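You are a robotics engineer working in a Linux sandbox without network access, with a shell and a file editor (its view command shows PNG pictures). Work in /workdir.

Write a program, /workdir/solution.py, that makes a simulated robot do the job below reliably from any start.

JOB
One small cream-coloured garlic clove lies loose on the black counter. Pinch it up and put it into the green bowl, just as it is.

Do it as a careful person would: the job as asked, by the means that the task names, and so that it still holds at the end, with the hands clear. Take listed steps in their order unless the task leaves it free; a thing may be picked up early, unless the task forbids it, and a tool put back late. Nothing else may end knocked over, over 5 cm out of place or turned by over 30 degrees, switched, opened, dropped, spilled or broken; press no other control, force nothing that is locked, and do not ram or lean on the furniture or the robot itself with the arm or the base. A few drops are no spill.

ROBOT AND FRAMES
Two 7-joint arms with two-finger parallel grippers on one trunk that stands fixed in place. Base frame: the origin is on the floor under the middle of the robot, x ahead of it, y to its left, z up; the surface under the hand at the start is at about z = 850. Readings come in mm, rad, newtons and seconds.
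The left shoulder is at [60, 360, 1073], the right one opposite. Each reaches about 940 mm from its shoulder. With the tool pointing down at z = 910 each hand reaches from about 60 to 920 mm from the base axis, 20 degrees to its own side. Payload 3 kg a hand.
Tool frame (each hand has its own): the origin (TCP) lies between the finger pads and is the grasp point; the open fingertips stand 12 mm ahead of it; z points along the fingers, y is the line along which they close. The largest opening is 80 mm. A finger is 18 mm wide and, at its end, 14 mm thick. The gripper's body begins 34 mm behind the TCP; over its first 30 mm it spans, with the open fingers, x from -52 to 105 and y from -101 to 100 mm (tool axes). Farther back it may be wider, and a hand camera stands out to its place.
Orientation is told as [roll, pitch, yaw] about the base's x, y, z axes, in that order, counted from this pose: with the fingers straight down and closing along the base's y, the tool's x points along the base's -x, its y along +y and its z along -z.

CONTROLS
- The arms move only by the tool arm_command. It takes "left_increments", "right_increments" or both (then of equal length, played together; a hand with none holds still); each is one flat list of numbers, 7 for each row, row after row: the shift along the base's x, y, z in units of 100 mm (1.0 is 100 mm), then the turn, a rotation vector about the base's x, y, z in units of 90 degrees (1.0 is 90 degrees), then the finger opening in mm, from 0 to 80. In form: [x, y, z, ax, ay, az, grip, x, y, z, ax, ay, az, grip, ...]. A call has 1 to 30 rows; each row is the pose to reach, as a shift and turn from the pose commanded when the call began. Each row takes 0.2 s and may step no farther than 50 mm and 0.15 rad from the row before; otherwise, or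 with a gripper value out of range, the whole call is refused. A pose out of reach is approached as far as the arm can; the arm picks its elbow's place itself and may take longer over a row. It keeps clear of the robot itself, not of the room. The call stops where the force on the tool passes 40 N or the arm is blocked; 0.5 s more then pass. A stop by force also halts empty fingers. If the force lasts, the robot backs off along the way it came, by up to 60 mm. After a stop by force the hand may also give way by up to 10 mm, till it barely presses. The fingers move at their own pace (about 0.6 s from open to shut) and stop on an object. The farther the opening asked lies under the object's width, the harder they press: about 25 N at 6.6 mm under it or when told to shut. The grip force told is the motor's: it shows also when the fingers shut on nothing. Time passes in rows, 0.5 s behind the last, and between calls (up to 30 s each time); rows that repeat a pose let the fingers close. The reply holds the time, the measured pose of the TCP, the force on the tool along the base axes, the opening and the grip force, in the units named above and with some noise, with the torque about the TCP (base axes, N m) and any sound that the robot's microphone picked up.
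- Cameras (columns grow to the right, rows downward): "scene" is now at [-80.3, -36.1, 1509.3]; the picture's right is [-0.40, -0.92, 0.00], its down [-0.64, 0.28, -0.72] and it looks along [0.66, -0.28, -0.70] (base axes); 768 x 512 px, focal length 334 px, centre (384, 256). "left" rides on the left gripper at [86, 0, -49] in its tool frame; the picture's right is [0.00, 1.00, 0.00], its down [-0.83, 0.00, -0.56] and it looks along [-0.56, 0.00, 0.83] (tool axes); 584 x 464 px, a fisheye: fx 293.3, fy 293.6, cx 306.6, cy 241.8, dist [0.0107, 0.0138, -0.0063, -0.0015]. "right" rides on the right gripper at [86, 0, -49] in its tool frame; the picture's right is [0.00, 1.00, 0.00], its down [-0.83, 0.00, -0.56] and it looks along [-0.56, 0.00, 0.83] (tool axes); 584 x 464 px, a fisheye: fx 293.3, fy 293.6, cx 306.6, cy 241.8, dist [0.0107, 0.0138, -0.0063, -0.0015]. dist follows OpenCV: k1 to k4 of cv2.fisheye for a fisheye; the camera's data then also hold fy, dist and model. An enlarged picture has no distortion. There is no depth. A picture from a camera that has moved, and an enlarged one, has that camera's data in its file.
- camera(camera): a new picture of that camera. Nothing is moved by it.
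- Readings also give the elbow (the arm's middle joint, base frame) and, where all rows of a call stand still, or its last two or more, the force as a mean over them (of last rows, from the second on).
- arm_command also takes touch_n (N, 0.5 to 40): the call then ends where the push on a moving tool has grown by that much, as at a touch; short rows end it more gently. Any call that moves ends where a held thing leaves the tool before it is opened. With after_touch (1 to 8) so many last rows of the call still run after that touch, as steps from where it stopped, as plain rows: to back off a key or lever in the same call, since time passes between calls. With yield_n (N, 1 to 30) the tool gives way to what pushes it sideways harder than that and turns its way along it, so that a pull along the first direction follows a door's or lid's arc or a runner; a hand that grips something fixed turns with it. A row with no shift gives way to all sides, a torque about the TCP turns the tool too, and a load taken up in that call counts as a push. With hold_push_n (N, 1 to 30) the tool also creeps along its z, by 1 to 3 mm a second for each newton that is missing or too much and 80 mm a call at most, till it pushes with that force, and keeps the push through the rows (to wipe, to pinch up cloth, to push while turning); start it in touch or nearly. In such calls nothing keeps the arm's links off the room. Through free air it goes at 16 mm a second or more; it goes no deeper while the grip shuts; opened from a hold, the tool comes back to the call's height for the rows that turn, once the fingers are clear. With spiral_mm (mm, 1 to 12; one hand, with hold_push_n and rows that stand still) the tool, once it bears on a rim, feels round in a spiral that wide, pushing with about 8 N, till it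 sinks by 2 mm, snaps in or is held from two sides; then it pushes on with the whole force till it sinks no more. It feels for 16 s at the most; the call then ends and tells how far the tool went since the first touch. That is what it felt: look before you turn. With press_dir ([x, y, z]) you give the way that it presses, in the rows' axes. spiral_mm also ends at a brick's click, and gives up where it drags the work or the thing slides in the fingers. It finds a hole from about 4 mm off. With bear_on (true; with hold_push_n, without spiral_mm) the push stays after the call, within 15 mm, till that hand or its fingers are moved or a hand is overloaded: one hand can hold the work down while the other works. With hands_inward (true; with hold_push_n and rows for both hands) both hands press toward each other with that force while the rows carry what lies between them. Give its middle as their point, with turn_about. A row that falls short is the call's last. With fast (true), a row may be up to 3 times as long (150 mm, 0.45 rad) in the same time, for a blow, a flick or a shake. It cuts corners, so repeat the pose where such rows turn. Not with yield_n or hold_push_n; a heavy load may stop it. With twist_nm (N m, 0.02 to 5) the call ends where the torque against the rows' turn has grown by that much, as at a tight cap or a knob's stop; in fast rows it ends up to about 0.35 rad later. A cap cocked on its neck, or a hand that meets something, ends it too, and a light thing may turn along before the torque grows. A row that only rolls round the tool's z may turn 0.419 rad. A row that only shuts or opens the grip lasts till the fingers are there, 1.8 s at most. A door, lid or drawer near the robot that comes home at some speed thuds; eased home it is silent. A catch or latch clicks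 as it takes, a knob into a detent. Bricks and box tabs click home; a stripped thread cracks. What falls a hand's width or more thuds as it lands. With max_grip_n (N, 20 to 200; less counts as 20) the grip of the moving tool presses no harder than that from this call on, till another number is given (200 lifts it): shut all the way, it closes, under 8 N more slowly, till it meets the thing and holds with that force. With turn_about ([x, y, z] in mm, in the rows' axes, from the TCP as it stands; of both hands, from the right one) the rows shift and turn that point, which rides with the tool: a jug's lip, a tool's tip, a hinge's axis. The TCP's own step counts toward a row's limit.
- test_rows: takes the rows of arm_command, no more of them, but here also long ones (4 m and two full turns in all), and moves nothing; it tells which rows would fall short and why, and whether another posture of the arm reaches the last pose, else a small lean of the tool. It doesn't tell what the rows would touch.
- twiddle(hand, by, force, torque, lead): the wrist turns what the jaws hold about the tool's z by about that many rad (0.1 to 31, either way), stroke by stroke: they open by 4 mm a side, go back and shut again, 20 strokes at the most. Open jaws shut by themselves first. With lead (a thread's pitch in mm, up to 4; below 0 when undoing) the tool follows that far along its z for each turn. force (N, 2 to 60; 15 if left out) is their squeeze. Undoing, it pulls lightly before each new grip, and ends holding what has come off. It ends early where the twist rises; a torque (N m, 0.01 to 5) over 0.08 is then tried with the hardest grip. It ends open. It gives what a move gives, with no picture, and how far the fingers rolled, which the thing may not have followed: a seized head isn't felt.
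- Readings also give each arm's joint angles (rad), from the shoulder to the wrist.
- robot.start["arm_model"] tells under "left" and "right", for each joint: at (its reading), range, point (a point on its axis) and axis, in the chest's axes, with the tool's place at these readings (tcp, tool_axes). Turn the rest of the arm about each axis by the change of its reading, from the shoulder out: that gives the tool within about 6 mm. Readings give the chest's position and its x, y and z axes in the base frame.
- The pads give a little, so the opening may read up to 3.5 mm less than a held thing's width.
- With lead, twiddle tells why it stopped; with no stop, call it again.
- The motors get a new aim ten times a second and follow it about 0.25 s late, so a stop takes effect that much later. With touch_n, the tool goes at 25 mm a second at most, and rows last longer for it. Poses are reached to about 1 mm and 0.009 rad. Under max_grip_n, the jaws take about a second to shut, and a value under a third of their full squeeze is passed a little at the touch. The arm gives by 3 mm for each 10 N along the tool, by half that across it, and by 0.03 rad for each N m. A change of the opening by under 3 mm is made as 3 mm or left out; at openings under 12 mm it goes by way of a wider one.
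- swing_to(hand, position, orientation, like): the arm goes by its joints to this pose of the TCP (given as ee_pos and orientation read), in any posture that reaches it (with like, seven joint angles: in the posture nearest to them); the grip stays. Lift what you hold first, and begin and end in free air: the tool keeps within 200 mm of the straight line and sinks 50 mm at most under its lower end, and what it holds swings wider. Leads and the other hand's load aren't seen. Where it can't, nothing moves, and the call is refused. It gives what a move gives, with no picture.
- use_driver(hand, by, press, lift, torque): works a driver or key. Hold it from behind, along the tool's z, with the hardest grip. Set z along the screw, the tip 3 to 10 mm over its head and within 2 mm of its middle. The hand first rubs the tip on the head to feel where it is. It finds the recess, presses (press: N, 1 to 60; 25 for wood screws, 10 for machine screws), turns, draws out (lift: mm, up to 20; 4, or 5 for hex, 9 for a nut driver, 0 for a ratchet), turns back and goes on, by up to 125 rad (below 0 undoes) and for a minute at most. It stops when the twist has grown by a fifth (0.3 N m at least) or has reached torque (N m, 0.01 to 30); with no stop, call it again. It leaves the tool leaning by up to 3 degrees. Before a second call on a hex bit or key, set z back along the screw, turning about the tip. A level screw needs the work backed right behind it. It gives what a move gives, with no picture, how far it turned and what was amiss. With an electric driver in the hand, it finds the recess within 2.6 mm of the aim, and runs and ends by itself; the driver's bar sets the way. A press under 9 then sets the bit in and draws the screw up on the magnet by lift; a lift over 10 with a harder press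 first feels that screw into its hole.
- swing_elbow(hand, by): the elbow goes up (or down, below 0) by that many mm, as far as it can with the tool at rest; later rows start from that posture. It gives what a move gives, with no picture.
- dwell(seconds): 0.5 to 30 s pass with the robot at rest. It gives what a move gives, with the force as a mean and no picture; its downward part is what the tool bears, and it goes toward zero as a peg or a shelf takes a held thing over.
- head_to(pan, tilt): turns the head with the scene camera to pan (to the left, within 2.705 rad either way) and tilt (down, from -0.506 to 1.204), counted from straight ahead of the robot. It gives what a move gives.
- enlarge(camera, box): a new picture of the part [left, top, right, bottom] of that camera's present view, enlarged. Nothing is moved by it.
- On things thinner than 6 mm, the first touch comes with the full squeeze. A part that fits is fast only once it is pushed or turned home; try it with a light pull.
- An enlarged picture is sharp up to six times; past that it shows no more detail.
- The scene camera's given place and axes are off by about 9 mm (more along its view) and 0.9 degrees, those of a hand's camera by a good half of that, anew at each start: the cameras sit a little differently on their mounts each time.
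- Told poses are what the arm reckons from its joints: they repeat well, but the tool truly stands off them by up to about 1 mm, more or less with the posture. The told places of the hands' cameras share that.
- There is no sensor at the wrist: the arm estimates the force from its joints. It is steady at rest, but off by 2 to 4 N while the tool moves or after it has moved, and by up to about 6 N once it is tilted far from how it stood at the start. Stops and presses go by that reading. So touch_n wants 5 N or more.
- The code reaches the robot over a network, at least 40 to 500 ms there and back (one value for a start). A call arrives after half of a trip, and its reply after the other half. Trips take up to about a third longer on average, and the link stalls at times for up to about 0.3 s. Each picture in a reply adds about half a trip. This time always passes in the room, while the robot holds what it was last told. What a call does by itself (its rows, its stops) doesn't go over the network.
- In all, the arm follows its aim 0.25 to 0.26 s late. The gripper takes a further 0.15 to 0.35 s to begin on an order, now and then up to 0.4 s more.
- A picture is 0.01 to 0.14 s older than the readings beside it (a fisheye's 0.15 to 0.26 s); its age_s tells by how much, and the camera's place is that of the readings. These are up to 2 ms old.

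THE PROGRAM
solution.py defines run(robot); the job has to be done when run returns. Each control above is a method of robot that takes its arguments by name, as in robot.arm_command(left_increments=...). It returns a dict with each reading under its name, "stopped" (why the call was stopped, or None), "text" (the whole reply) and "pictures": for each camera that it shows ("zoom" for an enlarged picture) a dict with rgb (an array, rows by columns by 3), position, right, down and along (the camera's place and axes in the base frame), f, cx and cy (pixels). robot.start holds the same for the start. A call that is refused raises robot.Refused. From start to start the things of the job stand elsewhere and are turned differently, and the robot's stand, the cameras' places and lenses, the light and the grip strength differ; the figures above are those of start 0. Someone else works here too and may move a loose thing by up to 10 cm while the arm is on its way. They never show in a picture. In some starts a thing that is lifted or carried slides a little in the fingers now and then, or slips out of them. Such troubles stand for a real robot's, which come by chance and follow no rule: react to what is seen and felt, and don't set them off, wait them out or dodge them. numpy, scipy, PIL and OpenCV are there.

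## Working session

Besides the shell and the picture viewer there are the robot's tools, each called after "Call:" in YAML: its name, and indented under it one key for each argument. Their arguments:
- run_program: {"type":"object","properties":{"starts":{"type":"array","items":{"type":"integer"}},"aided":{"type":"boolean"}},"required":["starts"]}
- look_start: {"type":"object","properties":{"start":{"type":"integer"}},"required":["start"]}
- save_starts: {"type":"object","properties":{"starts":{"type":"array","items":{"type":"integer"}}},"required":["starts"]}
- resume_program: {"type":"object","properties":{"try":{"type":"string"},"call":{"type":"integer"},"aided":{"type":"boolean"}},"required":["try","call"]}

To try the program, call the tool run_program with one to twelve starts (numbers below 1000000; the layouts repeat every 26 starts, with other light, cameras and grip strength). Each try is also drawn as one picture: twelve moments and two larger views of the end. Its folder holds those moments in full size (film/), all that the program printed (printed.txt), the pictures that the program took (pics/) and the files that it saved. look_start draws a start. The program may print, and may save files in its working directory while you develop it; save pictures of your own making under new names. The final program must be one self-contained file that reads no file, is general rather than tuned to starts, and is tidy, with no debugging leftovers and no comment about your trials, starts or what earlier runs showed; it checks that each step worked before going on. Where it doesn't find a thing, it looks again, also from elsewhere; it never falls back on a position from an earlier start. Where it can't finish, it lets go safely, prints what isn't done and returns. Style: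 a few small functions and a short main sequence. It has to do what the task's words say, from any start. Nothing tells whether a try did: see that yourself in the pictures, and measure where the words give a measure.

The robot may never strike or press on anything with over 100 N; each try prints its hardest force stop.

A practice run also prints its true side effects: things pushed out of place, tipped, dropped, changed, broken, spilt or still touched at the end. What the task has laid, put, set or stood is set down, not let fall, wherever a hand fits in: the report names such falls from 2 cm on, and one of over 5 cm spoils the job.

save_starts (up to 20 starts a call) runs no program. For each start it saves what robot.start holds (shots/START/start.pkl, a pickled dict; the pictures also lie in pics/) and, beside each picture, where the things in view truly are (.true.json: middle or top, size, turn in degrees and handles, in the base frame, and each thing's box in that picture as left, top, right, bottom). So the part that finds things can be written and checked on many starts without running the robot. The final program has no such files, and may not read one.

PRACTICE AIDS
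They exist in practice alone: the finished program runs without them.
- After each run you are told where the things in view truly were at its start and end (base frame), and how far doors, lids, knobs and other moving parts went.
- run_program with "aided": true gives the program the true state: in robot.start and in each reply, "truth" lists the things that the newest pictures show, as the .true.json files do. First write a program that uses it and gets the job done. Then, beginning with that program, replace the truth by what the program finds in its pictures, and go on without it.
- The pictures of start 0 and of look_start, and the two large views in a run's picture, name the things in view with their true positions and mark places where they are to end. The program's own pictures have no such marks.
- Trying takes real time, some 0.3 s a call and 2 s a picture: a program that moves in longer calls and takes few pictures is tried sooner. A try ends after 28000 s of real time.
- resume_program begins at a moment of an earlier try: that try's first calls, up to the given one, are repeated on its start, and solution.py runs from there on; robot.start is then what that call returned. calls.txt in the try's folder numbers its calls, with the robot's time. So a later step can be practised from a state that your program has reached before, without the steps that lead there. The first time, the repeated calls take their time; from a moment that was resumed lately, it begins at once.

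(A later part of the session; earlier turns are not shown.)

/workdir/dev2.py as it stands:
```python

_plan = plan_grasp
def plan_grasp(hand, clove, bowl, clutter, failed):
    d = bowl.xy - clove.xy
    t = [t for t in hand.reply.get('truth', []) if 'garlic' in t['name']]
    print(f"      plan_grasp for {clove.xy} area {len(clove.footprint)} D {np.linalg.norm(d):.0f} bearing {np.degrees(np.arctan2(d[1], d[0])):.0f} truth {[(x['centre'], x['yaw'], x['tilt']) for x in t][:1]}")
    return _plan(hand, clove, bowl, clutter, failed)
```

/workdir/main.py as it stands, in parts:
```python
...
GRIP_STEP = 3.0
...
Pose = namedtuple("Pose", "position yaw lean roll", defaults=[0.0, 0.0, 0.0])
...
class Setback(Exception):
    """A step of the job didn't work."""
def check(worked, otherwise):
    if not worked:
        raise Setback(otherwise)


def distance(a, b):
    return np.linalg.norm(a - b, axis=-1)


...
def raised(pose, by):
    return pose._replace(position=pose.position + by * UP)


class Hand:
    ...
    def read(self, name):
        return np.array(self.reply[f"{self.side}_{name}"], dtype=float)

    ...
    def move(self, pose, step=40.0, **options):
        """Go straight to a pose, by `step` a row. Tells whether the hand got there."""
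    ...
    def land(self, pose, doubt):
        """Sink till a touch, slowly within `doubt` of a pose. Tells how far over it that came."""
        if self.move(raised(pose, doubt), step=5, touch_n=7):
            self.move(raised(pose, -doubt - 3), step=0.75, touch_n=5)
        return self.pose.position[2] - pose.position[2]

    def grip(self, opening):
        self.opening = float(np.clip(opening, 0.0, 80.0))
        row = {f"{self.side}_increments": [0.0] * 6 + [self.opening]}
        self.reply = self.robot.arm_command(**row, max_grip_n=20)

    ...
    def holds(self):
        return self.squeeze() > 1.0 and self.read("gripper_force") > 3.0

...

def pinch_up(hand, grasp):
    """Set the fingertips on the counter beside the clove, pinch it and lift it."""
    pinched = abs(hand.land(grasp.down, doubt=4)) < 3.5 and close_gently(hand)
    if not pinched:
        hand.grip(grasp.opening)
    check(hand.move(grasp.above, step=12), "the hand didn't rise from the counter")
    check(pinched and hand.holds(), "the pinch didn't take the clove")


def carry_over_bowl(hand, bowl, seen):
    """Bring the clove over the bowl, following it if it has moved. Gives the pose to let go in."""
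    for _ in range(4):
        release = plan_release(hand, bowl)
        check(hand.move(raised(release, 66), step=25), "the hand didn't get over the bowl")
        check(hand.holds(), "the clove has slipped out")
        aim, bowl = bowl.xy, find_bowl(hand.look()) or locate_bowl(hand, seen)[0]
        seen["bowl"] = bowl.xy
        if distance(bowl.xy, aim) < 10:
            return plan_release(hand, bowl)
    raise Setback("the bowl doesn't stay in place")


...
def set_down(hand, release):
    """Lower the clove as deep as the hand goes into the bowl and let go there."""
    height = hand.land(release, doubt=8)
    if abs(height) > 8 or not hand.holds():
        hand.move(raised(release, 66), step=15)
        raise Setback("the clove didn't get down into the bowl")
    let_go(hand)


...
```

Call:
run_program:
  starts: [52,53,54,55,56,57,58,59,60,61,62,63]
  aided: true

```text
start 52: the program ran to its end; ended at 55 s after 36 calls; force stops 0; side effects: none; picture: runs/034_start52/film.png
truly, at the start (base frame, mm): bowl middle [548.0, -236.0, 884.0], turned 47.0 degrees; garlic husk middle [467.0, 28.0, 856.0], turned -90.0 degrees; garlic husk middle [467.0, 27.0, 853.0], turned -90.0 degrees
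truly, at the end (base frame, mm): bowl middle [548.0, -236.0, 884.0], turned 47.0 degrees; garlic husk middle [546.0, -238.0, 860.0], turned -170.0 degrees; garlic husk middle [545.0, -238.0, 857.0], turned -170.0 degrees
      plan_grasp for [468.6  28.5] area 4933 D 278 bearing -74 truth [([467.0, 28.0, 856.0], -90.0, 90)]
      plan_grasp -> [466.7  29.8 862. ] yaw 80 lean 0 op 39.1 (0.5s)
Done: the clove lies in the green bowl.
 29    TRUTH garlic husk [ 546. -237.  885.] -> [546.0, -238.0, 877.0] yaw -170.0 tilt 90
 30    TRUTH garlic husk [ 546. -238.  877.] -> [546.0, -238.0, 860.0] yaw -170.0 tilt 90

start 53: the program ran to its end; ended at 55 s after 36 calls; force stops 0; side effects: none; picture: runs/034_start53/film.png
truly, at the start (base frame, mm): bowl middle [406.0, -134.0, 884.0], turned -159.0 degrees; ramekin middle [480.0, 335.0, 873.0], turned -90.0 degrees; garlic husk middle [417.0, 28.0, 856.0], turned -90.0 degrees; garlic husk middle [417.0, 27.0, 853.0], turned -90.0 degrees
truly, at the end (base frame, mm): bowl middle [407.0, -133.0, 884.0], turned -160.0 degrees; ramekin middle [480.0, 335.0, 873.0], turned -90.0 degrees
truly, parts that move: left crockery cupboard door turns from 0 (shut) to 108 (open) degrees: 0 at the start, 0 to 0 on the way, 0 at the end
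      plan_grasp for [418.1  29.4] area 5007 D 164 bearing -94 truth [([417.0, 28.0, 856.0], -90.0, 90)]
      plan_grasp -> [416.4  31.2 862. ] yaw -100 lean 0 op 39.2 (0.5s)
Done: the clove lies in the green bowl.
 29    TRUTH garlic husk [ 407. -133.  884.] -> [407.0, -133.0, 877.0] yaw 11.0 tilt 90
 30    TRUTH garlic husk [ 407. -133.  877.] -> [407.0, -134.0, 860.0] yaw 11.0 tilt 90

start 54: the program ran to its end; ended at 52 s after 36 calls; force stops 0; side effects: none; picture: runs/034_start54/film.png
truly, at the start (base frame, mm): bowl middle [493.0, -291.0, 884.0], turned -74.0 degrees; garlic husk middle [417.0, 78.0, 856.0], turned -90.0 degrees; garlic husk middle [417.0, 77.0, 853.0], turned -90.0 degrees; ramekin middle [557.0, 280.0, 873.0], turned -90.0 degrees
truly, at the end (base frame, mm): bowl middle [493.0, -291.0, 884.0], turned -74.0 degrees; garlic husk middle [490.0, -292.0, 860.0], turned -169.0 degrees; garlic husk middle [489.0, -292.0, 857.0], turned -169.0 degrees; ramekin middle [557.0, 280.0, 873.0], turned -90.0 degrees
      plan_grasp for [418.  79.] area 5010 D 377 bearing -79 truth [([417.0, 78.0, 856.0], -90.0, 90)]
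      plan_grasp -> [416.3  80.8 862. ] yaw 80 lean 0 op 39.5 (0.5s)
Done: the clove lies in the green bowl.
 29    TRUTH garlic husk [ 490. -292.  885.] -> [490.0, -292.0, 877.0] yaw -169.0 tilt 90
 30    TRUTH garlic husk [ 490. -292.  877.] -> [490.0, -292.0, 860.0] yaw -169.0 tilt 90

start 55: the program ran to its end; ended at 59 s after 38 calls; force stops 0; side effects: none; picture: runs/034_start55/film.png
truly, at the start (base frame, mm): bowl middle [686.0, 137.0, 884.0], turned 23.0 degrees; ramekin middle [530.0, 312.0, 873.0], turned -90.0 degrees; garlic husk middle [467.0, 78.0, 856.0], turned -90.0 degrees; garlic husk middle [467.0, 77.0, 853.0], turned -90.0 degrees
truly, at the end (base frame, mm): bowl middle [686.0, 137.0, 884.0], turned 23.0 degrees; ramekin middle [530.0, 312.0, 873.0], turned -90.0 degrees
      plan_grasp for [467.8  80.6] area 4990 D 224 bearing 15 truth [([467.0, 78.0, 856.0], -90.0, 90)]
      plan_grasp -> [466.   82.5 862. ] yaw 80 lean 0 op 39.2 (0.5s)
Done: the clove lies in the green bowl.
 30    TRUTH garlic husk [682. 136. 884.] -> [683.0, 136.0, 877.0] yaw -168.0 tilt 90
 31    TRUTH garlic husk [683. 136. 877.] -> [682.0, 136.0, 860.0] yaw -168.0 tilt 90

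start 56: the program ran to its end; ended at 88 s after 61 calls; force stops 0; side effects: none; picture: runs/034_start56/film.png
truly, at the start (base frame, mm): bowl middle [536.0, -36.0, 884.0], turned 158.0 degrees; garlic husk middle [467.0, 28.0, 856.0], turned -90.0 degrees; garlic husk middle [467.0, 27.0, 853.0], turned -90.0 degrees; ramekin middle [347.0, 230.0, 873.0], turned -90.0 degrees
truly, at the end (base frame, mm): bowl middle [589.0, -118.0, 884.0], turned 158.0 degrees; ramekin middle [347.0, 230.0, 873.0], turned -90.0 degrees
 13    TRUTH bowl [536. -36. 884.] -> [568.0, -85.0, 884.0] yaw 158.0 tilt 0
 14    TRUTH bowl [568. -85. 884.] -> [589.0, -118.0, 884.0] yaw 158.0 tilt 0
Setback: the bowl has moved.
      plan_grasp for [467.7  30.7] area 4987 D 190 bearing -51 truth [([467.0, 28.0, 856.0], -90.0, 90)]
      plan_grasp -> [465.9  32.5 862. ] yaw 80 lean 0 op 39.3 (0.5s)
Done: the clove lies in the green bowl.
 54    TRUTH garlic husk [ 585. -118.  885.] -> [585.0, -119.0, 877.0] yaw -169.0 tilt 90
 55    TRUTH garlic husk [ 585. -119.  877.] -> [585.0, -119.0, 860.0] yaw -169.0 tilt 90

start 57: the program ran to its end; ended at 50 s after 38 calls; force stops 0; side effects: none; picture: runs/034_start57/film.png
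truly, at the start (base frame, mm): bowl middle [696.0, -166.0, 884.0], turned 133.0 degrees; garlic husk middle [417.0, 78.0, 856.0], turned -90.0 degrees; garlic husk middle [417.0, 77.0, 853.0], turned -90.0 degrees; ramekin middle [644.0, 280.0, 873.0], turned -90.0 degrees
truly, at the end (base frame, mm): bowl middle [696.0, -166.0, 884.0], turned 133.0 degrees; ramekin middle [644.0, 280.0, 873.0], turned -90.0 degrees
      plan_grasp for [417.3  79.8] area 4880 D 369 bearing -42 truth [([417.0, 78.0, 856.0], -90.0, 90)]
      plan_grasp -> [415.6  81.7 862. ] yaw 80 lean 0 op 39.0 (0.5s)
Done: the clove lies in the green bowl.
 30    TRUTH garlic husk [ 692. -167.  884.] -> [692.0, -167.0, 877.0] yaw -168.0 tilt 90
 31    TRUTH garlic husk [ 692. -167.  877.] -> [692.0, -167.0, 860.0] yaw -169.0 tilt 90

start 58: the program ran to its end; ended at 56 s after 45 calls; force stops 0; side effects: none; picture: runs/034_start58/film.png
truly, at the start (base frame, mm): bowl middle [771.0, -110.0, 884.0], turned 85.0 degrees; garlic husk middle [417.0, 128.0, 856.0], turned -90.0 degrees; garlic husk middle [417.0, 127.0, 853.0], turned -90.0 degrees; ramekin middle [596.0, 330.0, 873.0], turned -90.0 degrees
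truly, at the end (base frame, mm): bowl middle [771.0, -110.0, 884.0], turned 85.0 degrees; ramekin middle [596.0, 330.0, 873.0], turned -90.0 degrees; mortar middle [548.0, -762.0, 895.0], turned -90.0 degrees
      plan_grasp for [418.4 130.3] area 4943 D 429 bearing -35 truth [([417.0, 128.0, 856.0], -90.0, 90)]
      plan_grasp -> [416.7 132.1 862. ] yaw 80 lean 0 op 39.0 (0.5s)
Done: the clove lies in the green bowl.
 36    TRUTH garlic husk [ 767. -110.  886.] -> [768.0, -110.0, 877.0] yaw -170.0 tilt 91
 37    TRUTH garlic husk [ 768. -110.  877.] -> [768.0, -110.0, 860.0] yaw -170.0 tilt 90

start 59: the program ran to its end; ended at 50 s after 38 calls; force stops 0; side effects: none; picture: runs/034_start59/film.png
truly, at the start (base frame, mm): bowl middle [656.0, 116.0, 884.0], turned -150.0 degrees; ramekin middle [426.0, 330.0, 873.0], turned -90.0 degrees; garlic husk middle [417.0, 128.0, 856.0], turned -90.0 degrees; garlic husk middle [417.0, 127.0, 853.0], turned -90.0 degrees
truly, at the end (base frame, mm): bowl middle [656.0, 116.0, 884.0], turned -150.0 degrees; ramekin middle [426.0, 330.0, 873.0], turned -90.0 degrees; mortar middle [548.0, -762.0, 895.0], turned -90.0 degrees
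      plan_grasp for [419.5 128.9] area 4862 D 236 bearing -3 truth [([417.0, 128.0, 856.0], -90.0, 90)]
      plan_grasp -> [417.7 130.8 862. ] yaw 80 lean 0 op 39.0 (0.5s)
Done: the clove lies in the green bowl.
 30    TRUTH garlic husk [652. 115. 885.] -> [652.0, 115.0, 877.0] yaw -171.0 tilt 90
 31    TRUTH garlic husk [652. 115. 877.] -> [652.0, 116.0, 860.0] yaw -171.0 tilt 90

start 60: the program ran to its end; ended at 56 s after 38 calls; force stops 0; side effects: none; picture: runs/034_start60/film.png
truly, at the start (base frame, mm): bowl middle [741.0, -126.0, 884.0], turned -41.0 degrees; ramekin middle [679.0, 330.0, 873.0], turned -90.0 degrees; garlic husk middle [417.0, 128.0, 856.0], turned -90.0 degrees; garlic husk middle [417.0, 127.0, 853.0], turned -90.0 degrees
truly, at the end (base frame, mm): bowl middle [741.0, -126.0, 884.0], turned -41.0 degrees; ramekin middle [679.0, 330.0, 873.0], turned -90.0 degrees; mortar middle [548.0, -762.0, 895.0], turned -90.0 degrees
      plan_grasp for [417.8 127.7] area 4927 D 410 bearing -38 truth [([417.0, 128.0, 856.0], -90.0, 90)]
      plan_grasp -> [415.9 129.  862. ] yaw 80 lean 0 op 39.1 (0.5s)
Done: the clove lies in the green bowl.
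 30    TRUTH garlic husk [ 740. -129.  884.] -> [740.0, -128.0, 877.0] yaw -170.0 tilt 90
 31    TRUTH garlic husk [ 740. -128.  877.] -> [740.0, -128.0, 860.0] yaw -170.0 tilt 90

start 61: the program ran to its end; ended at 59 s after 36 calls; force stops 0; side effects: none; picture: runs/034_start61/film.png
truly, at the start (base frame, mm): bowl middle [607.0, -165.0, 884.0], turned -13.0 degrees; garlic husk middle [417.0, 28.0, 856.0], turned -90.0 degrees; garlic husk middle [417.0, 27.0, 853.0], turned -90.0 degrees; ramekin middle [480.0, 381.0, 873.0], turned -90.0 degrees
truly, at the end (base frame, mm): bowl middle [607.0, -165.0, 884.0], turned -12.0 degrees; ramekin middle [480.0, 381.0, 873.0], turned -90.0 degrees
      plan_grasp for [416.2  28.9] area 4904 D 270 bearing -46 truth [([417.0, 28.0, 856.0], -90.0, 90)]
      plan_grasp -> [414.4  30.7 862. ] yaw 80 lean 0 op 39.1 (0.5s)
Done: the clove lies in the green bowl.
 29    TRUTH garlic husk [ 601. -167.  885.] -> [602.0, -166.0, 877.0] yaw -165.0 tilt 90
 30    TRUTH garlic husk [ 602. -166.  877.] -> [602.0, -166.0, 860.0] yaw -165.0 tilt 90

start 62: the program ran to its end; ended at 59 s after 36 calls; force stops 0; side effects: none; picture: runs/034_start62/film.png
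truly, at the start (base frame, mm): bowl middle [600.0, -73.0, 884.0], turned 146.0 degrees; ramekin middle [563.0, 280.0, 873.0], turned -90.0 degrees
truly, at the end (base frame, mm): bowl middle [600.0, -73.0, 884.0], turned 146.0 degrees; ramekin middle [563.0, 280.0, 873.0], turned -90.0 degrees
      plan_grasp for [419.   80.3] area 4853 D 237 bearing -40 truth [([417.0, 78.0, 856.0], -90.0, 90)]
      plan_grasp -> [417.3  82.1 862. ] yaw 80 lean 0 op 39.0 (0.5s)
Done: the clove lies in the green bowl.
 29    TRUTH garlic husk [597. -73. 884.] -> [597.0, -73.0, 877.0] yaw -169.0 tilt 90
 30    TRUTH garlic husk [597. -73. 877.] -> [597.0, -73.0, 860.0] yaw -169.0 tilt 90

start 63: the program ran to its end; ended at 51 s after 42 calls; force stops 0; side effects: none; picture: runs/034_start63/film.png
truly, at the start (base frame, mm): bowl middle [402.0, -204.0, 884.0], turned 37.0 degrees; ramekin middle [480.0, 249.0, 873.0], turned -90.0 degrees; garlic husk middle [417.0, 78.0, 856.0], turned -90.0 degrees; garlic husk middle [417.0, 77.0, 853.0], turned -90.0 degrees
truly, at the end (base frame, mm): bowl middle [402.0, -204.0, 884.0], turned 37.0 degrees; ramekin middle [480.0, 249.0, 873.0], turned -90.0 degrees; garlic husk middle [400.0, -205.0, 860.0], turned -168.0 degrees; garlic husk middle [399.0, -205.0, 857.0], turned -168.0 degrees
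truly, parts that move: left crockery cupboard door turns from 0 (shut) to 108 (open) degrees: 0 at the start, 0 to 0 on the way, 0 at the end
      plan_grasp for [417.8  79. ] area 4965 D 284 bearing -93 truth [([417.0, 78.0, 856.0], -90.0, 90)]
      plan_grasp -> [416.1  80.8 862. ] yaw 80 lean 0 op 39.1 (0.5s)
Done: the clove lies in the green bowl.
 35    TRUTH garlic husk [ 400. -205.  884.] -> [400.0, -205.0, 877.0] yaw -168.0 tilt 91
 36    TRUTH garlic husk [ 400. -205.  877.] -> [400.0, -205.0, 860.0] yaw -168.0 tilt 90
```

```bash
cd /workdir && python3 - <<'EOF'
s=open('main.py').read()
def rep(a,b):
    global s
    assert s.count(a)==1,(s.count(a),a)
    s=s.replace(a,b)
rep('''def pinch_up(hand, grasp):''','''def keep_hold(hand):
    """Take up the slack if the clove has slid between the pads, and make sure it is still there."""
    if not hand.holds():
        hand.grip(hand.opening - GRIP_STEP)
    check(hand.holds(), "the clove has slipped out")


def pinch_up(hand, grasp):''')
rep('''    check(pinched and hand.holds(), "the pinch didn't take the clove")
''','''    check(pinched, "the pinch didn't take the clove")
    keep_hold(hand)
''')
rep('''        check(hand.holds(), "the clove has slipped out")
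        aim''','''        keep_hold(hand)
        aim''')
rep('''    height = hand.land(release, doubt=8)
    if abs(height) > 8 or not hand.holds():
        hand.move(raised(release, 66), step=15)
        raise Setback("the clove didn't get down into the bowl")
''','''    if abs(hand.land(release, doubt=8)) > 8:
        hand.move(raised(release, 66), step=15)
        raise Setback("the hand didn't meet the bowl's rim")
''')
open('main.py','w').write(s)
EOF
cat > stress2.py <<'EOF'


# ================= STRESS: wrong bowl place at the carry, one drop in mid-carry, slack grip =================
import random
_carry = carry_over_bowl
_n = [0]
_rnd = []
def carry_over_bowl(hand, bowl, seen):
    if not _rnd: _rnd.append(random.Random(int(hand.robot.start['left_ee_pos'][0] * 10 + hand.robot.start['right_ee_pos'][1] * 7) + SEED))
    rnd = _rnd[0]; _n[0] += 1
    if _n[0] == 1:
        p = hand.pose; u = rnd.uniform(0.1, 0.8)
        hand.move(Pose(np.append(p.position[:2] * (1 - u) + bowl.xy * u, 950.0), p.yaw * (1 - u), 0.0), step=25)
        op = hand.opening; hand.grip(op + 15); hand.grip(op)
        print("Setback (planted): drop", round(u, 2))
        return _carry(hand, bowl, seen)
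    for _ in range(20):
        b = rnd.uniform(-np.pi, np.pi); xy = bowl.xy + 100 * np.array([np.cos(b), np.sin(b)])
        if distance(xy, hand.shoulder) < 790 and xy[0] < 780: break
    print("Setback (planted): bowl believed at", xy)
    seen['bowl'] = xy
    return _carry(hand, bowl._replace(xy=xy), seen)
EOF
(cat main.py stress2.py; echo SEED=1; cat dev.py dev2.py) > solution.py
```

```text
(no output)
```

Call:
run_program:
  starts: [78,79,80,81,82,83,84,85,86,87,88,64]
  aided: true

```text
start 78: the program ran to its end; ended at 92 s after 73 calls; force stops 0; side effects: none; picture: runs/035_start78/film.png
truly, at the start (base frame, mm): bowl middle [548.0, -236.0, 884.0], turned 47.0 degrees; garlic husk middle [467.0, 28.0, 856.0], turned -90.0 degrees; garlic husk middle [467.0, 27.0, 853.0], turned -90.0 degrees; ramekin middle [687.0, 230.0, 873.0], turned -90.0 degrees
truly, at the end (base frame, mm): bowl middle [548.0, -236.0, 884.0], turned 47.0 degrees; garlic husk middle [536.0, -238.0, 860.0], turned -77.0 degrees; garlic husk middle [536.0, -239.0, 857.0], turned -77.0 degrees
truly, parts that move: left crockery cupboard door turns from 0 (shut) to 108 (open) degrees: 0 at the start, 0 to 0 on the way, 0 at the end
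      plan_grasp for [467.9  28.7] area 5039 D 278 bearing -74 truth [([467.0, 28.0, 856.0], -90.0, 90)]
      plan_grasp -> [466.2  30.5 862. ] yaw 80 lean 0 op 39.4 (0.5s)
Setback (planted): drop 0.48
Setback: the clove has slipped out.
      plan_grasp for [504.9 -99.8] area 5066 D 144 bearing -73 truth [([504.0, -99.0, 856.0], -128.0, 90)]
      plan_grasp -> [ 508.9 -104.4  864.6] yaw -55 lean -23 op 29.6 (0.5s)
Setback (planted): bowl believed at [ 579.1 -143. ]
Done: the clove lies in the green bowl.
 66    TRUTH garlic husk [ 538. -238.  886.] -> [538.0, -237.0, 878.0] yaw -85.0 tilt 68
 67    TRUTH garlic husk [ 538. -237.  878.] -> [536.0, -238.0, 860.0] yaw -77.0 tilt 90

start 79: the program ran to its end; ended at 59 s after 38 calls; force stops 0; side effects: none; picture: runs/035_start79/film.png
truly, at the start (base frame, mm): bowl middle [406.0, -134.0, 884.0], turned -159.0 degrees; garlic husk middle [417.0, 28.0, 856.0], turned -90.0 degrees; garlic husk middle [417.0, 27.0, 853.0], turned -90.0 degrees; ramekin middle [480.0, 335.0, 873.0], turned -90.0 degrees
truly, at the end (base frame, mm): bowl middle [406.0, -134.0, 884.0], turned -159.0 degrees; ramekin middle [480.0, 335.0, 873.0], turned -90.0 degrees
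      plan_grasp for [418.2  29.4] area 4949 D 165 bearing -95 truth [([417.0, 28.0, 856.0], -90.0, 90)]
      plan_grasp -> [416.4  30.8 862. ] yaw -100 lean 0 op 39.1 (0.5s)
Setback (planted): drop 0.77
Setback: the clove has slipped out.
Done: the clove lies in the green bowl.
 24    TRUTH garlic husk [417.  28. 944.] -> [411.0, -97.0, 944.0] yaw -13.0 tilt 90
 25    TRUTH garlic husk [411. -97. 944.] -> [407.0, -114.0, 860.0] yaw -7.0 tilt 90

start 80: the program ran to its end; ended at 103 s after 69 calls; force stops 0; side effects: none; picture: runs/035_start80/film.png
truly, at the start (base frame, mm): bowl middle [493.0, -291.0, 884.0], turned -74.0 degrees; garlic husk middle [417.0, 78.0, 856.0], turned -90.0 degrees; garlic husk middle [417.0, 77.0, 853.0], turned -90.0 degrees; ramekin middle [557.0, 280.0, 873.0], turned -90.0 degrees
truly, at the end (base frame, mm): bowl middle [421.0, -303.0, 884.0], turned -73.0 degrees; garlic husk middle [424.0, -303.0, 860.0], turned -168.0 degrees; garlic husk middle [423.0, -304.0, 857.0], turned -168.0 degrees; ramekin middle [557.0, 280.0, 873.0], turned -90.0 degrees
truly, parts that move: left crockery cupboard door turns from 0 (shut) to 108 (open) degrees: 0 at the start, 0 to 0 on the way, 0 at the end
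      plan_grasp for [417.4  79.6] area 4951 D 378 bearing -79 truth [([417.0, 78.0, 856.0], -90.0, 90)]
      plan_grasp -> [415.7  81.4 862. ] yaw 80 lean 0 op 39.1 (0.5s)
Setback (planted): drop 0.71
 28    TRUTH bowl [ 493. -291.  884.] -> [420.0, -303.0, 884.0] yaw -73.0 tilt 0
Setback: the clove has slipped out.
      plan_grasp for [ 467.3 -186.6] area 4914 D 125 bearing -113 truth [([467.0, -187.0, 856.0], -145.0, 90)]
      plan_grasp -> [ 466.9 -184.6  864.6] yaw 25 lean 23 op 39.1 (0.5s)
Setback (planted): bowl believed at [ 379.  -393.9]
Done: the clove lies in the green bowl.
 62    TRUTH garlic husk [ 421. -304.  881.] -> [421.0, -303.0, 875.0] yaw -166.0 tilt 95
 63    TRUTH garlic husk [ 421. -303.  875.] -> [424.0, -303.0, 860.0] yaw -168.0 tilt 90

start 81: the program ran to its end; ended at 95 s after 83 calls; force stops 0; side effects: none; picture: runs/035_start81/film.png
truly, at the start (base frame, mm): bowl middle [686.0, 137.0, 884.0], turned 23.0 degrees; ramekin middle [530.0, 312.0, 873.0], turned -90.0 degrees; garlic husk middle [467.0, 78.0, 856.0], turned -90.0 degrees
truly, at the end (base frame, mm): bowl middle [686.0, 136.0, 884.0], turned 23.0 degrees; ramekin middle [530.0, 312.0, 873.0], turned -90.0 degrees
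      plan_grasp for [468.1  79.8] area 4995 D 224 bearing 15 truth [([467.0, 78.0, 856.0], -90.0, 90)]
      plan_grasp -> [466.4  81.7 862. ] yaw 80 lean 0 op 39.3 (0.5s)
 30 t34.4 l n1 {'max_grip_n': 20} pos [566.0, 108.2, 949.5] ori [-0.003, 0.0, 0.761] F [0.2, -2.7, 0.0] ask 39.3 gap 39.6 gf 0.1  thud
Setback (planted): drop 0.45
Setback: the clove has slipped out.
      plan_grasp for [564.5 105.5] area 4902 D 124 bearing 15 truth [([563.0, 104.0, 856.0], -125.0, 90)]
      plan_grasp -> [564.8 108.8 864.6] yaw -135 lean 23 op 39.0 (0.5s)
Setback (planted): bowl believed at [771.9  89.3]
Done: the clove lies in the green bowl.
 75    TRUTH garlic husk [693. 138. 883.] -> [693.0, 139.0, 877.0] yaw 11.0 tilt 86
 76    TRUTH garlic husk [693. 139. 877.] -> [697.0, 138.0, 860.0] yaw 11.0 tilt 90

start 82: the program ran to its end; ended at 123 s after 102 calls; force stops 0; side effects: none; picture: runs/035_start82/film.png
truly, at the start (base frame, mm): bowl middle [536.0, -36.0, 884.0], turned 158.0 degrees; ramekin middle [347.0, 230.0, 873.0], turned -90.0 degrees; garlic husk middle [467.0, 28.0, 856.0], turned -90.0 degrees
truly, at the end (base frame, mm): bowl middle [614.0, 0.0, 884.0], turned 158.0 degrees; ramekin middle [347.0, 230.0, 873.0], turned -90.0 degrees
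 13    TRUTH bowl [536. -36. 884.] -> [614.0, -1.0, 884.0] yaw 159.0 tilt 0
Setback: the bowl has moved.
      plan_grasp for [466.7  29.3] area 4879 D 147 bearing -12 truth [([467.0, 28.0, 856.0], -90.0, 90)]
      plan_grasp -> [472.2  28.3 864.6] yaw -10 lean -23 op 28.3 (0.5s)
Setback (planted): drop 0.19
Setback: the clove has slipped out.
      plan_grasp for [454.5  30.5] area 4858 D 160 bearing -11 truth [([454.0, 28.0, 856.0], -79.0, 90)]
      plan_grasp -> [459.1  30.4 864.6] yaw -175 lean 23 op 27.7 (0.5s)
Setback (planted): bowl believed at [516.4  31.5]
Done: the clove lies in the green bowl.
 94    TRUTH garlic husk [622.   0. 884.] -> [621.0, -1.0, 878.0] yaw 90.0 tilt 67
 95    TRUTH garlic husk [621.  -1. 878.] -> [625.0, -1.0, 860.0] yaw 95.0 tilt 90

start 83: the program ran to its end; ended at 105 s after 87 calls; force stops 0; side effects: clove husk a came off; picture: runs/035_start83/film.png
truly, at the start (base frame, mm): bowl middle [696.0, -166.0, 884.0], turned 133.0 degrees; ramekin middle [644.0, 280.0, 873.0], turned -90.0 degrees; garlic husk middle [417.0, 78.0, 856.0], turned -90.0 degrees; garlic husk middle [417.0, 77.0, 853.0], turned -90.0 degrees
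truly, at the end (base frame, mm): garlic clove middle [713.0, -85.0, 861.0], turned -24.0 degrees; bowl middle [682.0, -77.0, 884.0], turned 133.0 degrees; ramekin middle [644.0, 280.0, 873.0], turned -90.0 degrees
      plan_grasp for [418.1  78.5] area 4953 D 370 bearing -42 truth [([417.0, 78.0, 856.0], -90.0, 90)]
      plan_grasp -> [416.3  80.3 862. ] yaw 80 lean 0 op 39.2 (0.5s)
 33 t38.5 r n1 {'max_grip_n': 20} pos [553.3, -41.8, 950.5] ori [-0.007, 0.0, 0.708] F [-0.3, 0.0, -1.1] ask 39.2 gap 39.8 gf 0.0  thud
Setback (planted): drop 0.49
 36    TRUTH bowl [ 696. -166.  884.] -> [681.0, -76.0, 884.0] yaw 133.0 tilt 0
Setback: the clove has slipped out.
      plan_grasp for [553.  -44.9] area 4941 D 131 bearing -16 truth [([552.0, -44.0, 856.0], -129.0, 90)]
      plan_grasp -> [556.6 -49.1 864.6] yaw -50 lean -23 op 28.7 (0.5s)
Setback (planted): bowl believed at [645.   13.7]
 80 t97.4 r n1 {'max_grip_n': 20} pos [681.0, -75.7, 884.2] ori [0.0, 0.0, -0.001] F [1.2, -0.6, 0.2] ask 40.0 gap 40.0 gf 0.0  pop, thud
Done: the clove lies in the green bowl.
 79    TRUTH garlic husk [672. -77. 885.] -> [672.0, -77.0, 878.0] yaw -87.0 tilt 67
 80    TRUTH garlic husk [672. -77. 878.] -> [717.0, -83.0, 863.0] yaw 8.0 tilt 143

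start 84: the program ran to its end; ended at 102 s after 77 calls; force stops 0; side effects: none; picture: runs/035_start84/film.png
truly, at the start (base frame, mm): bowl middle [771.0, -110.0, 884.0], turned 85.0 degrees; ramekin middle [596.0, 330.0, 873.0], turned -90.0 degrees; garlic husk middle [417.0, 128.0, 856.0], turned -90.0 degrees; garlic husk middle [417.0, 127.0, 853.0], turned -90.0 degrees
truly, at the end (base frame, mm): bowl middle [771.0, -110.0, 884.0], turned 84.0 degrees; ramekin middle [596.0, 330.0, 873.0], turned -90.0 degrees; mortar middle [548.0, -762.0, 895.0], turned -90.0 degrees
      plan_grasp for [418.6 129.3] area 4925 D 425 bearing -34 truth [([417.0, 128.0, 856.0], -90.0, 90)]
      plan_grasp -> [416.8 131.1 862. ] yaw 80 lean 0 op 39.1 (0.5s)
 27 t35.7 r n1 {'max_grip_n': 20} pos [651.4, -25.3, 950.6] ori [0.002, 0.0, 0.478] F [-1.3, -0.2, -1.4] ask 39.1 gap 38.8 gf 0.1  thud
Setback (planted): drop 0.66
Setback: the clove has slipped out.
      plan_grasp for [651.2 -28.7] area 5101 D 146 bearing -35 truth [([650.0, -28.0, 856.0], -142.0, 90)]
      plan_grasp -> [653.2 -32.8 864.6] yaw -60 lean -23 op 28.2 (0.5s)
Setback (planted): bowl believed at [753.9 -12.9]
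Done: the clove lies in the green bowl.
 68    TRUTH garlic husk [ 761. -112.  886.] -> [762.0, -111.0, 878.0] yaw -91.0 tilt 68
 69    TRUTH garlic husk [ 762. -111.  878.] -> [759.0, -111.0, 860.0] yaw -82.0 tilt 90

start 85: the program ran to its end; ended at 54 s after 44 calls; force stops 0; side effects: none; picture: runs/035_start85/film.png
truly, at the start (base frame, mm): bowl middle [656.0, 116.0, 884.0], turned -150.0 degrees; ramekin middle [426.0, 330.0, 873.0], turned -90.0 degrees; garlic husk middle [417.0, 128.0, 856.0], turned -90.0 degrees; garlic husk middle [417.0, 127.0, 853.0], turned -90.0 degrees
truly, at the end (base frame, mm): bowl middle [656.0, 116.0, 884.0], turned -150.0 degrees; ramekin middle [426.0, 330.0, 873.0], turned -90.0 degrees; mortar middle [548.0, -762.0, 895.0], turned -90.0 degrees
      plan_grasp for [418.4 130.2] area 5058 D 237 bearing -3 truth [([417.0, 128.0, 856.0], -90.0, 90)]
      plan_grasp -> [416.7 132.  862. ] yaw 80 lean 0 op 39.4 (0.5s)
Setback (planted): drop 0.74
Setback: the clove has slipped out.
Done: the clove lies in the green bowl.
 25    TRUTH garlic husk [416. 129. 945.] -> [593.0, 118.0, 943.0] yaw -148.0 tilt 90
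 26    TRUTH garlic husk [593. 118. 943.] -> [662.0, 120.0, 860.0] yaw -115.0 tilt 90

start 86: the program ran to its end; ended at 103 s after 79 calls; force stops 0; side effects: none; picture: runs/035_start86/film.png
truly, at the start (base frame, mm): bowl middle [741.0, -126.0, 884.0], turned -41.0 degrees; ramekin middle [679.0, 330.0, 873.0], turned -90.0 degrees; garlic husk middle [417.0, 128.0, 856.0], turned -90.0 degrees; garlic husk middle [417.0, 127.0, 853.0], turned -90.0 degrees
truly, at the end (base frame, mm): bowl middle [709.0, -176.0, 884.0], turned -41.0 degrees; ramekin middle [679.0, 330.0, 873.0], turned -90.0 degrees; mortar middle [548.0, -762.0, 895.0], turned -90.0 degrees
      plan_grasp for [417.9 129.1] area 4917 D 409 bearing -39 truth [([417.0, 128.0, 856.0], -90.0, 90)]
      plan_grasp -> [416.2 130.9 862. ] yaw 80 lean 0 op 39.2 (0.5s)
 26 t36.7 r n1 {'max_grip_n': 20} pos [522.4, 46.0, 949.8] ori [0.002, 0.0, 0.929] F [1.3, -0.8, 1.5] ask 39.2 gap 38.6 gf 0.1  thud
Setback (planted): drop 0.33
 29    TRUTH bowl [ 741. -126.  884.] -> [709.0, -175.0, 884.0] yaw -41.0 tilt 0
Setback: the clove has slipped out.
      plan_grasp for [522.3  43.7] area 4985 D 285 bearing -50 truth [([522.0, 43.0, 856.0], -117.0, 90)]
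      plan_grasp -> [523.   48.1 863.5] yaw -120 lean 11 op 39.1 (0.5s)
Setback (planted): bowl believed at [ 662.7 -263.7]
Done: the clove lies in the green bowl.
 71    TRUTH garlic husk [ 716. -173.  885.] -> [716.0, -173.0, 877.0] yaw 4.0 tilt 89
 72    TRUTH garlic husk [ 716. -173.  877.] -> [718.0, -173.0, 860.0] yaw 5.0 tilt 90

start 87: the program ran to its end; ended at 125 s after 69 calls; force stops 0; side effects: none; picture: runs/035_start87/film.png
truly, at the start (base frame, mm): bowl middle [607.0, -165.0, 884.0], turned -13.0 degrees; garlic husk middle [417.0, 28.0, 856.0], turned -90.0 degrees; garlic husk middle [417.0, 27.0, 853.0], turned -90.0 degrees; ramekin middle [480.0, 381.0, 873.0], turned -90.0 degrees
truly, at the end (base frame, mm): bowl middle [600.0, -224.0, 884.0], turned -13.0 degrees; ramekin middle [480.0, 381.0, 873.0], turned -90.0 degrees; garlic husk middle [603.0, -223.0, 860.0], turned 8.0 degrees; garlic husk middle [603.0, -223.0, 857.0], turned 8.0 degrees
      plan_grasp for [417.7  30. ] area 5047 D 271 bearing -46 truth [([417.0, 28.0, 856.0], -90.0, 90)]
      plan_grasp -> [415.9  31.8 862. ] yaw 80 lean 0 op 39.3 (0.5s)
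Setback (planted): drop 0.24
 28    TRUTH bowl [ 607. -165.  884.] -> [601.0, -224.0, 884.0] yaw -13.0 tilt 0
Setback: the clove has slipped out.
      plan_grasp for [460.6 -17.6] area 5078 D 248 bearing -56 truth [([460.0, -19.0, 856.0], -107.0, 90)]
      plan_grasp -> [459.7 -15.  862. ] yaw -115 lean 0 op 39.4 (0.5s)
Setback (planted): bowl believed at [ 662.2 -146.1]
Done: the clove lies in the green bowl.
 62    TRUTH garlic husk [ 603. -223.  885.] -> [603.0, -223.0, 877.0] yaw 8.0 tilt 90
 63    TRUTH garlic husk [ 603. -223.  877.] -> [603.0, -223.0, 860.0] yaw 8.0 tilt 90

start 88: the program ran to its end; ended at 114 s after 70 calls; force stops 0; side effects: none; picture: runs/035_start88/film.png
truly, at the start (base frame, mm): bowl middle [600.0, -73.0, 884.0], turned 146.0 degrees; ramekin middle [563.0, 280.0, 873.0], turned -90.0 degrees; garlic husk middle [417.0, 78.0, 856.0], turned -90.0 degrees; garlic husk middle [417.0, 77.0, 853.0], turned -90.0 degrees
truly, at the end (base frame, mm): bowl middle [600.0, -73.0, 884.0], turned 146.0 degrees; ramekin middle [563.0, 280.0, 873.0], turned -90.0 degrees
      plan_grasp for [418.7  79.5] area 4939 D 236 bearing -40 truth [([417.0, 78.0, 856.0], -90.0, 90)]
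      plan_grasp -> [416.8  80.9 862. ] yaw 80 lean 0 op 39.3 (0.5s)
Setback (planted): drop 0.44
Setback: the clove has slipped out.
      plan_grasp for [495.5  10.2] area 4934 D 134 bearing -39 truth [([494.0, 10.0, 856.0], -124.0, 90)]
      plan_grasp -> [498.7   6.9 864.6] yaw -40 lean -23 op 27.9 (0.6s)
Setback (planted): bowl believed at [504.3 -43.6]
Done: the clove lies in the green bowl.
 63    TRUTH garlic husk [593. -73. 884.] -> [593.0, -73.0, 877.0] yaw -89.0 tilt 67
 64    TRUTH garlic husk [593. -73. 877.] -> [589.0, -73.0, 860.0] yaw -81.0 tilt 90

start 64: the program ran to its end; ended at 118 s after 73 calls; force stops 0; side effects: none; picture: runs/035_start64/film.png
truly, at the start (base frame, mm): bowl middle [744.0, -224.0, 884.0], turned 167.0 degrees; ramekin middle [546.0, 230.0, 873.0], turned -90.0 degrees; garlic husk middle [417.0, 28.0, 856.0], turned -90.0 degrees; garlic husk middle [417.0, 27.0, 853.0], turned -90.0 degrees
truly, at the end (base frame, mm): bowl middle [744.0, -224.0, 884.0], turned 167.0 degrees; ramekin middle [546.0, 230.0, 873.0], turned -90.0 degrees
      plan_grasp for [419.   29.5] area 4928 D 410 bearing -37 truth [([417.0, 28.0, 856.0], -90.0, 90)]
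      plan_grasp -> [417.2  31.3 862. ] yaw 80 lean 0 op 39.1 (0.5s)
 26 t42.0 r n1 {'max_grip_n': 20} pos [614.3, -119.7, 950.3] ori [0.005, -0.005, 0.564] F [1.7, -0.3, -0.4] ask 39.1 gap 38.8 gf 0.0  thud
Setback (planted): drop 0.6
Setback: the clove has slipped out.
      plan_grasp for [ 614.5 -122.5] area 4924 D 165 bearing -38 truth [([612.0, -122.0, 856.0], -137.0, 90)]
      plan_grasp -> [ 617.5 -127.3  864.6] yaw -60 lean -23 op 28.8 (0.5s)
Setback (planted): bowl believed at [ 729.  -323.5]
Done: the clove lies in the green bowl.
 65    TRUTH garlic husk [ 734. -226.  885.] -> [735.0, -225.0, 878.0] yaw -87.0 tilt 68
 66    TRUTH garlic husk [ 735. -225.  878.] -> [730.0, -223.0, 860.0] yaw -81.0 tilt 90
```

```bash
cd /workdir && cut -c1-190 runs/035_start83/log.txt | sed -n '/yaw -50/,$p'; ls runs/035_start83/pics | grep png | tr '\n' ' '
```

```text
      plan_grasp -> [556.6 -49.1 864.6] yaw -50 lean -23 op 28.7 (0.5s)
 60 t63.5 r n15 {} pos [532.9, -21.6, 951.8] ori [0.007, -0.398, -0.88] F [0.0, -0.7, -1.0] ask 28.7 gap 28.9 gf 0.0  
      bowl_has_moved -> False (0.0s)
      find_clove_near -> [552.8 -44.4] (0.0s)
 62 t68.1 r n19 {'touch_n': 7} pos [555.8, -48.7, 869.2] ori [0.005, -0.398, -0.869] F [-0.5, -1.9, -0.1] ask 28.7 gap 28.9 gf 0.1  
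 63 t70.6 r n16 {'touch_n': 5} pos [555.8, -48.2, 865.1] ori [-0.004, -0.398, -0.864] F [0.2, -1.3, 0.0] ask 28.7 gap 28.9 gf 0.1 stopped in row 9 (right hand): the force on the tool changed
 64 t71.9 r n1 {'max_grip_n': 20} pos [555.9, -48.1, 865.1] ori [-0.004, -0.398, -0.873] F [0.2, -1.5, 0.2] ask 25.7 gap 26.0 gf 0.1  
 65 t73.2 r n1 {'max_grip_n': 20} pos [555.9, -48.1, 865.1] ori [-0.004, -0.4, -0.873] F [0.3, -1.5, 0.1] ask 22.7 gap 22.9 gf 0.0  
 66 t74.5 r n1 {'max_grip_n': 20} pos [555.9, -48.1, 865.1] ori [-0.004, -0.398, -0.873] F [0.2, -1.5, 0.1] ask 19.7 gap 20.0 gf 0.1  
 67 t75.8 r n1 {'max_grip_n': 20} pos [555.9, -48.1, 865.1] ori [-0.004, -0.4, -0.873] F [0.4, -1.2, 0.3] ask 16.7 gap 16.9 gf 0.0  
 68 t77.1 r n1 {'max_grip_n': 20} pos [555.9, -48.1, 865.3] ori [-0.004, -0.398, -0.873] F [0.3, -1.7, 0.8] ask 13.7 gap 15.3 gf 6.4  
 69 t82.7 r n1 {'max_grip_n': 20} pos [555.9, -48.2, 865.4] ori [-0.004, -0.398, -0.873] F [0.4, -1.3, 0.2] ask 10.7 gap 15.1 gf 18.2  
 70 t85.1 r n8 {} pos [532.7, -20.4, 951.9] ori [-0.004, -0.398, -0.873] F [-0.1, -0.7, -0.8] ask 10.7 gap 15.1 gf 18.0  
 70    TRUTH garlic husk [551. -44. 856.] -> [528.0, -17.0, 942.0] yaw -131.0 tilt 90
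Setback (planted): bowl believed at [645.   13.7]
 72 t87.9 r n10 {} pos [645.3, 13.4, 949.7] ori [0.004, -0.005, 0.005] F [0.0, -0.6, -0.4] ask 10.7 gap 15.1 gf 17.4  
 72    TRUTH garlic husk [528. -17. 942.] -> [636.0, 12.0, 943.0] yaw -87.0 tilt 68
      find_bowl -> [678.6 -75.1] R 75.3 (0.0s)
 75 t89.5 r n4 {} pos [678.4, -75.2, 950.2] ori [0.005, 0.002, -0.002] F [1.2, 0.0, -1.8] ask 10.7 gap 15.1 gf 18.4  
 75    TRUTH garlic husk [636.  12. 943.] -> [669.0, -76.0, 944.0] yaw -87.0 tilt 67
      find_bowl -> [680.9 -76. ] R 75.2 (0.0s)
 78 t92.8 r n12 {'touch_n': 7} pos [681.1, -75.6, 891.5] ori [-0.005, 0.002, -0.002] F [1.4, -0.5, -0.2] ask 10.7 gap 15.1 gf 17.6  
 78    TRUTH garlic husk [670. -77. 944.] -> [672.0, -77.0, 885.0] yaw -87.0 tilt 67
 79 t96.2 r n26 {'touch_n': 5} pos [681.0, -75.7, 884.2] ori [0.0, 0.0, -0.001] F [1.2, -0.7, 0.6] ask 10.7 gap 15.1 gf 18.1 stopped in row 14 (right hand): the force on the tool changed by 
 79    TRUTH garlic husk [672. -77. 885.] -> [672.0, -77.0, 878.0] yaw -87.0 tilt 67
 80 t97.4 r n1 {'max_grip_n': 20} pos [681.0, -75.7, 884.2] ori [0.0, 0.0, -0.001] F [1.2, -0.6, 0.2] ask 40.0 gap 40.0 gf 0.0  pop, thud
 80    TRUTH garlic husk [672. -77. 878.] -> [717.0, -83.0, 863.0] yaw 8.0 tilt 143
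 81 t99.2 r n6 {} pos [680.7, -76.2, 963.6] ori [0.0, 0.0, -0.001] F [0.3, -0.2, -1.9] ask 40.0 gap 40.0 gf 0.0  
 82 t100.4 r n1 {'max_grip_n': 20} pos [680.7, -76.2, 963.9] ori [0.0, 0.0, -0.001] F [0.1, -0.5, -2.0] ask 80.0 gap 80.1 gf 0.1  
 83 test: right hand would fall short: row 3, 4 (row 3: the arm is stretched; short by 12.0 mm and 0.07 rad; no clear posture reaches the last pose from here)
 85 t101.7 r n3 {} pos [661.1, -76.2, 1065.8] ori [0.002, 0.286, 0.007] F [-0.1, -0.3, -1.6] ask 80.0 gap 80.1 gf 0.1  
      find_bowl -> [678.3 -77.8] R 75.5 (0.0s)
      clove_lies_in -> True (0.0s)
 87 t104.9 r n12 {} pos [450.7, -449.6, 1199.0] ori [-0.002, 0.005, 0.0] F [0.9, -0.9, 0.4] ask 80.0 gap 80.1 gf 0.1  
Done: the clove lies in the green bowl.
000_left.png 000_right.png 000_scene.png 005_scene.png 009_right.png 014_right.png 018_right.png 022_right.png 023_zoom.png 026_right.png 050_scene.png 054_right.png 058_right.png 063_right.png 066_right.png 067_zoom.png 071_right.png 087_right.png 090_right.png 102_right.png 
```

```bash
cd /workdir && cat exp12.py t9.py
```

```text
import json, random
def husks(hand):
    g = [t for t in hand.reply.get('truth', []) if 'garlic' in t['name']]
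    return sorted(g, key=lambda t: (t['name'] != 'garlic husk', t['size'][0]))
def run(robot):
    hands = [Hand(robot, 'left'), Hand(robot, 'right')]
    for h in hands: h.park()
    seen = survey(robot); H = hands[1]
    rnd = random.Random(int(robot.start['left_ee_pos'][0] * 10) + SEED)
    c, pic = locate_clove(H, Bowl(seen['bowl'], 76, 68), seen)
    c = find_clove_near(H.zoom(pic, c.xy), c.xy, 10, grain=0.25)
    H.move(raised(H.pose, 1))
    t = husks(H)[0]; home = np.array(t['centre'][:2])
    local = (c.footprint - t['centre'][:2]) @ heading(np.radians(t['yaw'] + 90)).T
    bowl = Bowl(np.array([0, 0.]), 76, 68)
    out = []; first = True
    for dyaw, lift, lean, along in trials(rnd, round(robot.start['left_ee_pos'][0])):
        t = husks(H)[0]; y0 = np.radians((t['yaw'] + 90 + 180) % 360 - 180)
        if abs(t['tilt'] - 90) > 5 or t['centre'][2] != 856 or distance(home, t['centre'][:2]) > 60: print('clove lost', t['centre']); break
        fp = local @ heading(y0) + t['centre'][:2]
        yaw = y0 + np.radians(dyaw + rnd.uniform(-3, 3))
        if abs(yaw) > 1.95: continue
        g = make_grasp(Clove(fp.mean(0), fp), yaw, np.radians(lean), bowl)
        down = g.down._replace(position=g.down.position + np.r_[rnd.uniform(-2, 2), rnd.uniform(-2, 2), 0])
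        H.opening = g.opening - 3 + rnd.uniform(-1.5, 1.5)
        H.move(raised(down, 20))
        if first: H.grip(H.opening); first = False
        dz = H.land(down, 3); zt = H.pose.position[2]
        if lift: H.move(raised(H.pose, lift))
        z0 = H.pose.position[2]; steps = []; heard = []
        ok = False
        while H.opening > max(8, g.opening - 24):
            H.grip(H.opening - 3); heard += [H.reply['heard']] if 'heard' in H.reply else []
            steps.append([round(H.opening, 1), float(H.read('finger_gap')), float(H.read('gripper_force')), round(H.pose.position[2] - z0, 1), H.read('ft_force').tolist()])
            if H.reply['stopped'] or H.pose.position[2] > z0 + 0.9: break
            if H.squeeze() > 2.4: ok = True; break
        stop = H.reply['stopped']; ori = H.read('orientation').tolist()
        y1 = np.radians((husks(H)[0]['yaw'] + 90 + 180) % 360 - 180)
        if ok and abs(y1) > 0.15 and abs(yaw - y1) < 1.85:
            p = H.pose; H.move(raised(p, 4)); H.move(raised(p, 2)._replace(yaw=p.yaw - y1))
        H.grip(H.read('finger_gap') + 7); H.move(raised(H.pose, 20))
        hs = husks(H)
        out.append(dict(s=[dyaw, lift, lean, along], dz=round(dz, 1), z0=z0, up=round(z0 - zt, 1), ok=ok, W=round(np.ptp(fp @ heading(yaw)[1]), 1), turn=round(np.degrees(y1 - y0)), heard=heard, stop=stop and stop[:90], steps=steps[-3:], ori=ori, husks=[(h['centre'], h['yaw'], h['tilt']) for h in hs]))
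        if heard: print('HEARD', heard, out[-1]['s']); break
    json.dump(out, open('out.json', 'w'))
    print(len(out), 'pinches', sum(bool(o['stop']) for o in out), 'stops', sum(not o['ok'] for o in out), 'not ok')
    H.move(raised(H.pose, 300))
SEED=4
def trials(rnd,key):
    T=[(d,0,0,0) for d in (-8,-2,74,82)]*12
    rnd.shuffle(T); return T
```

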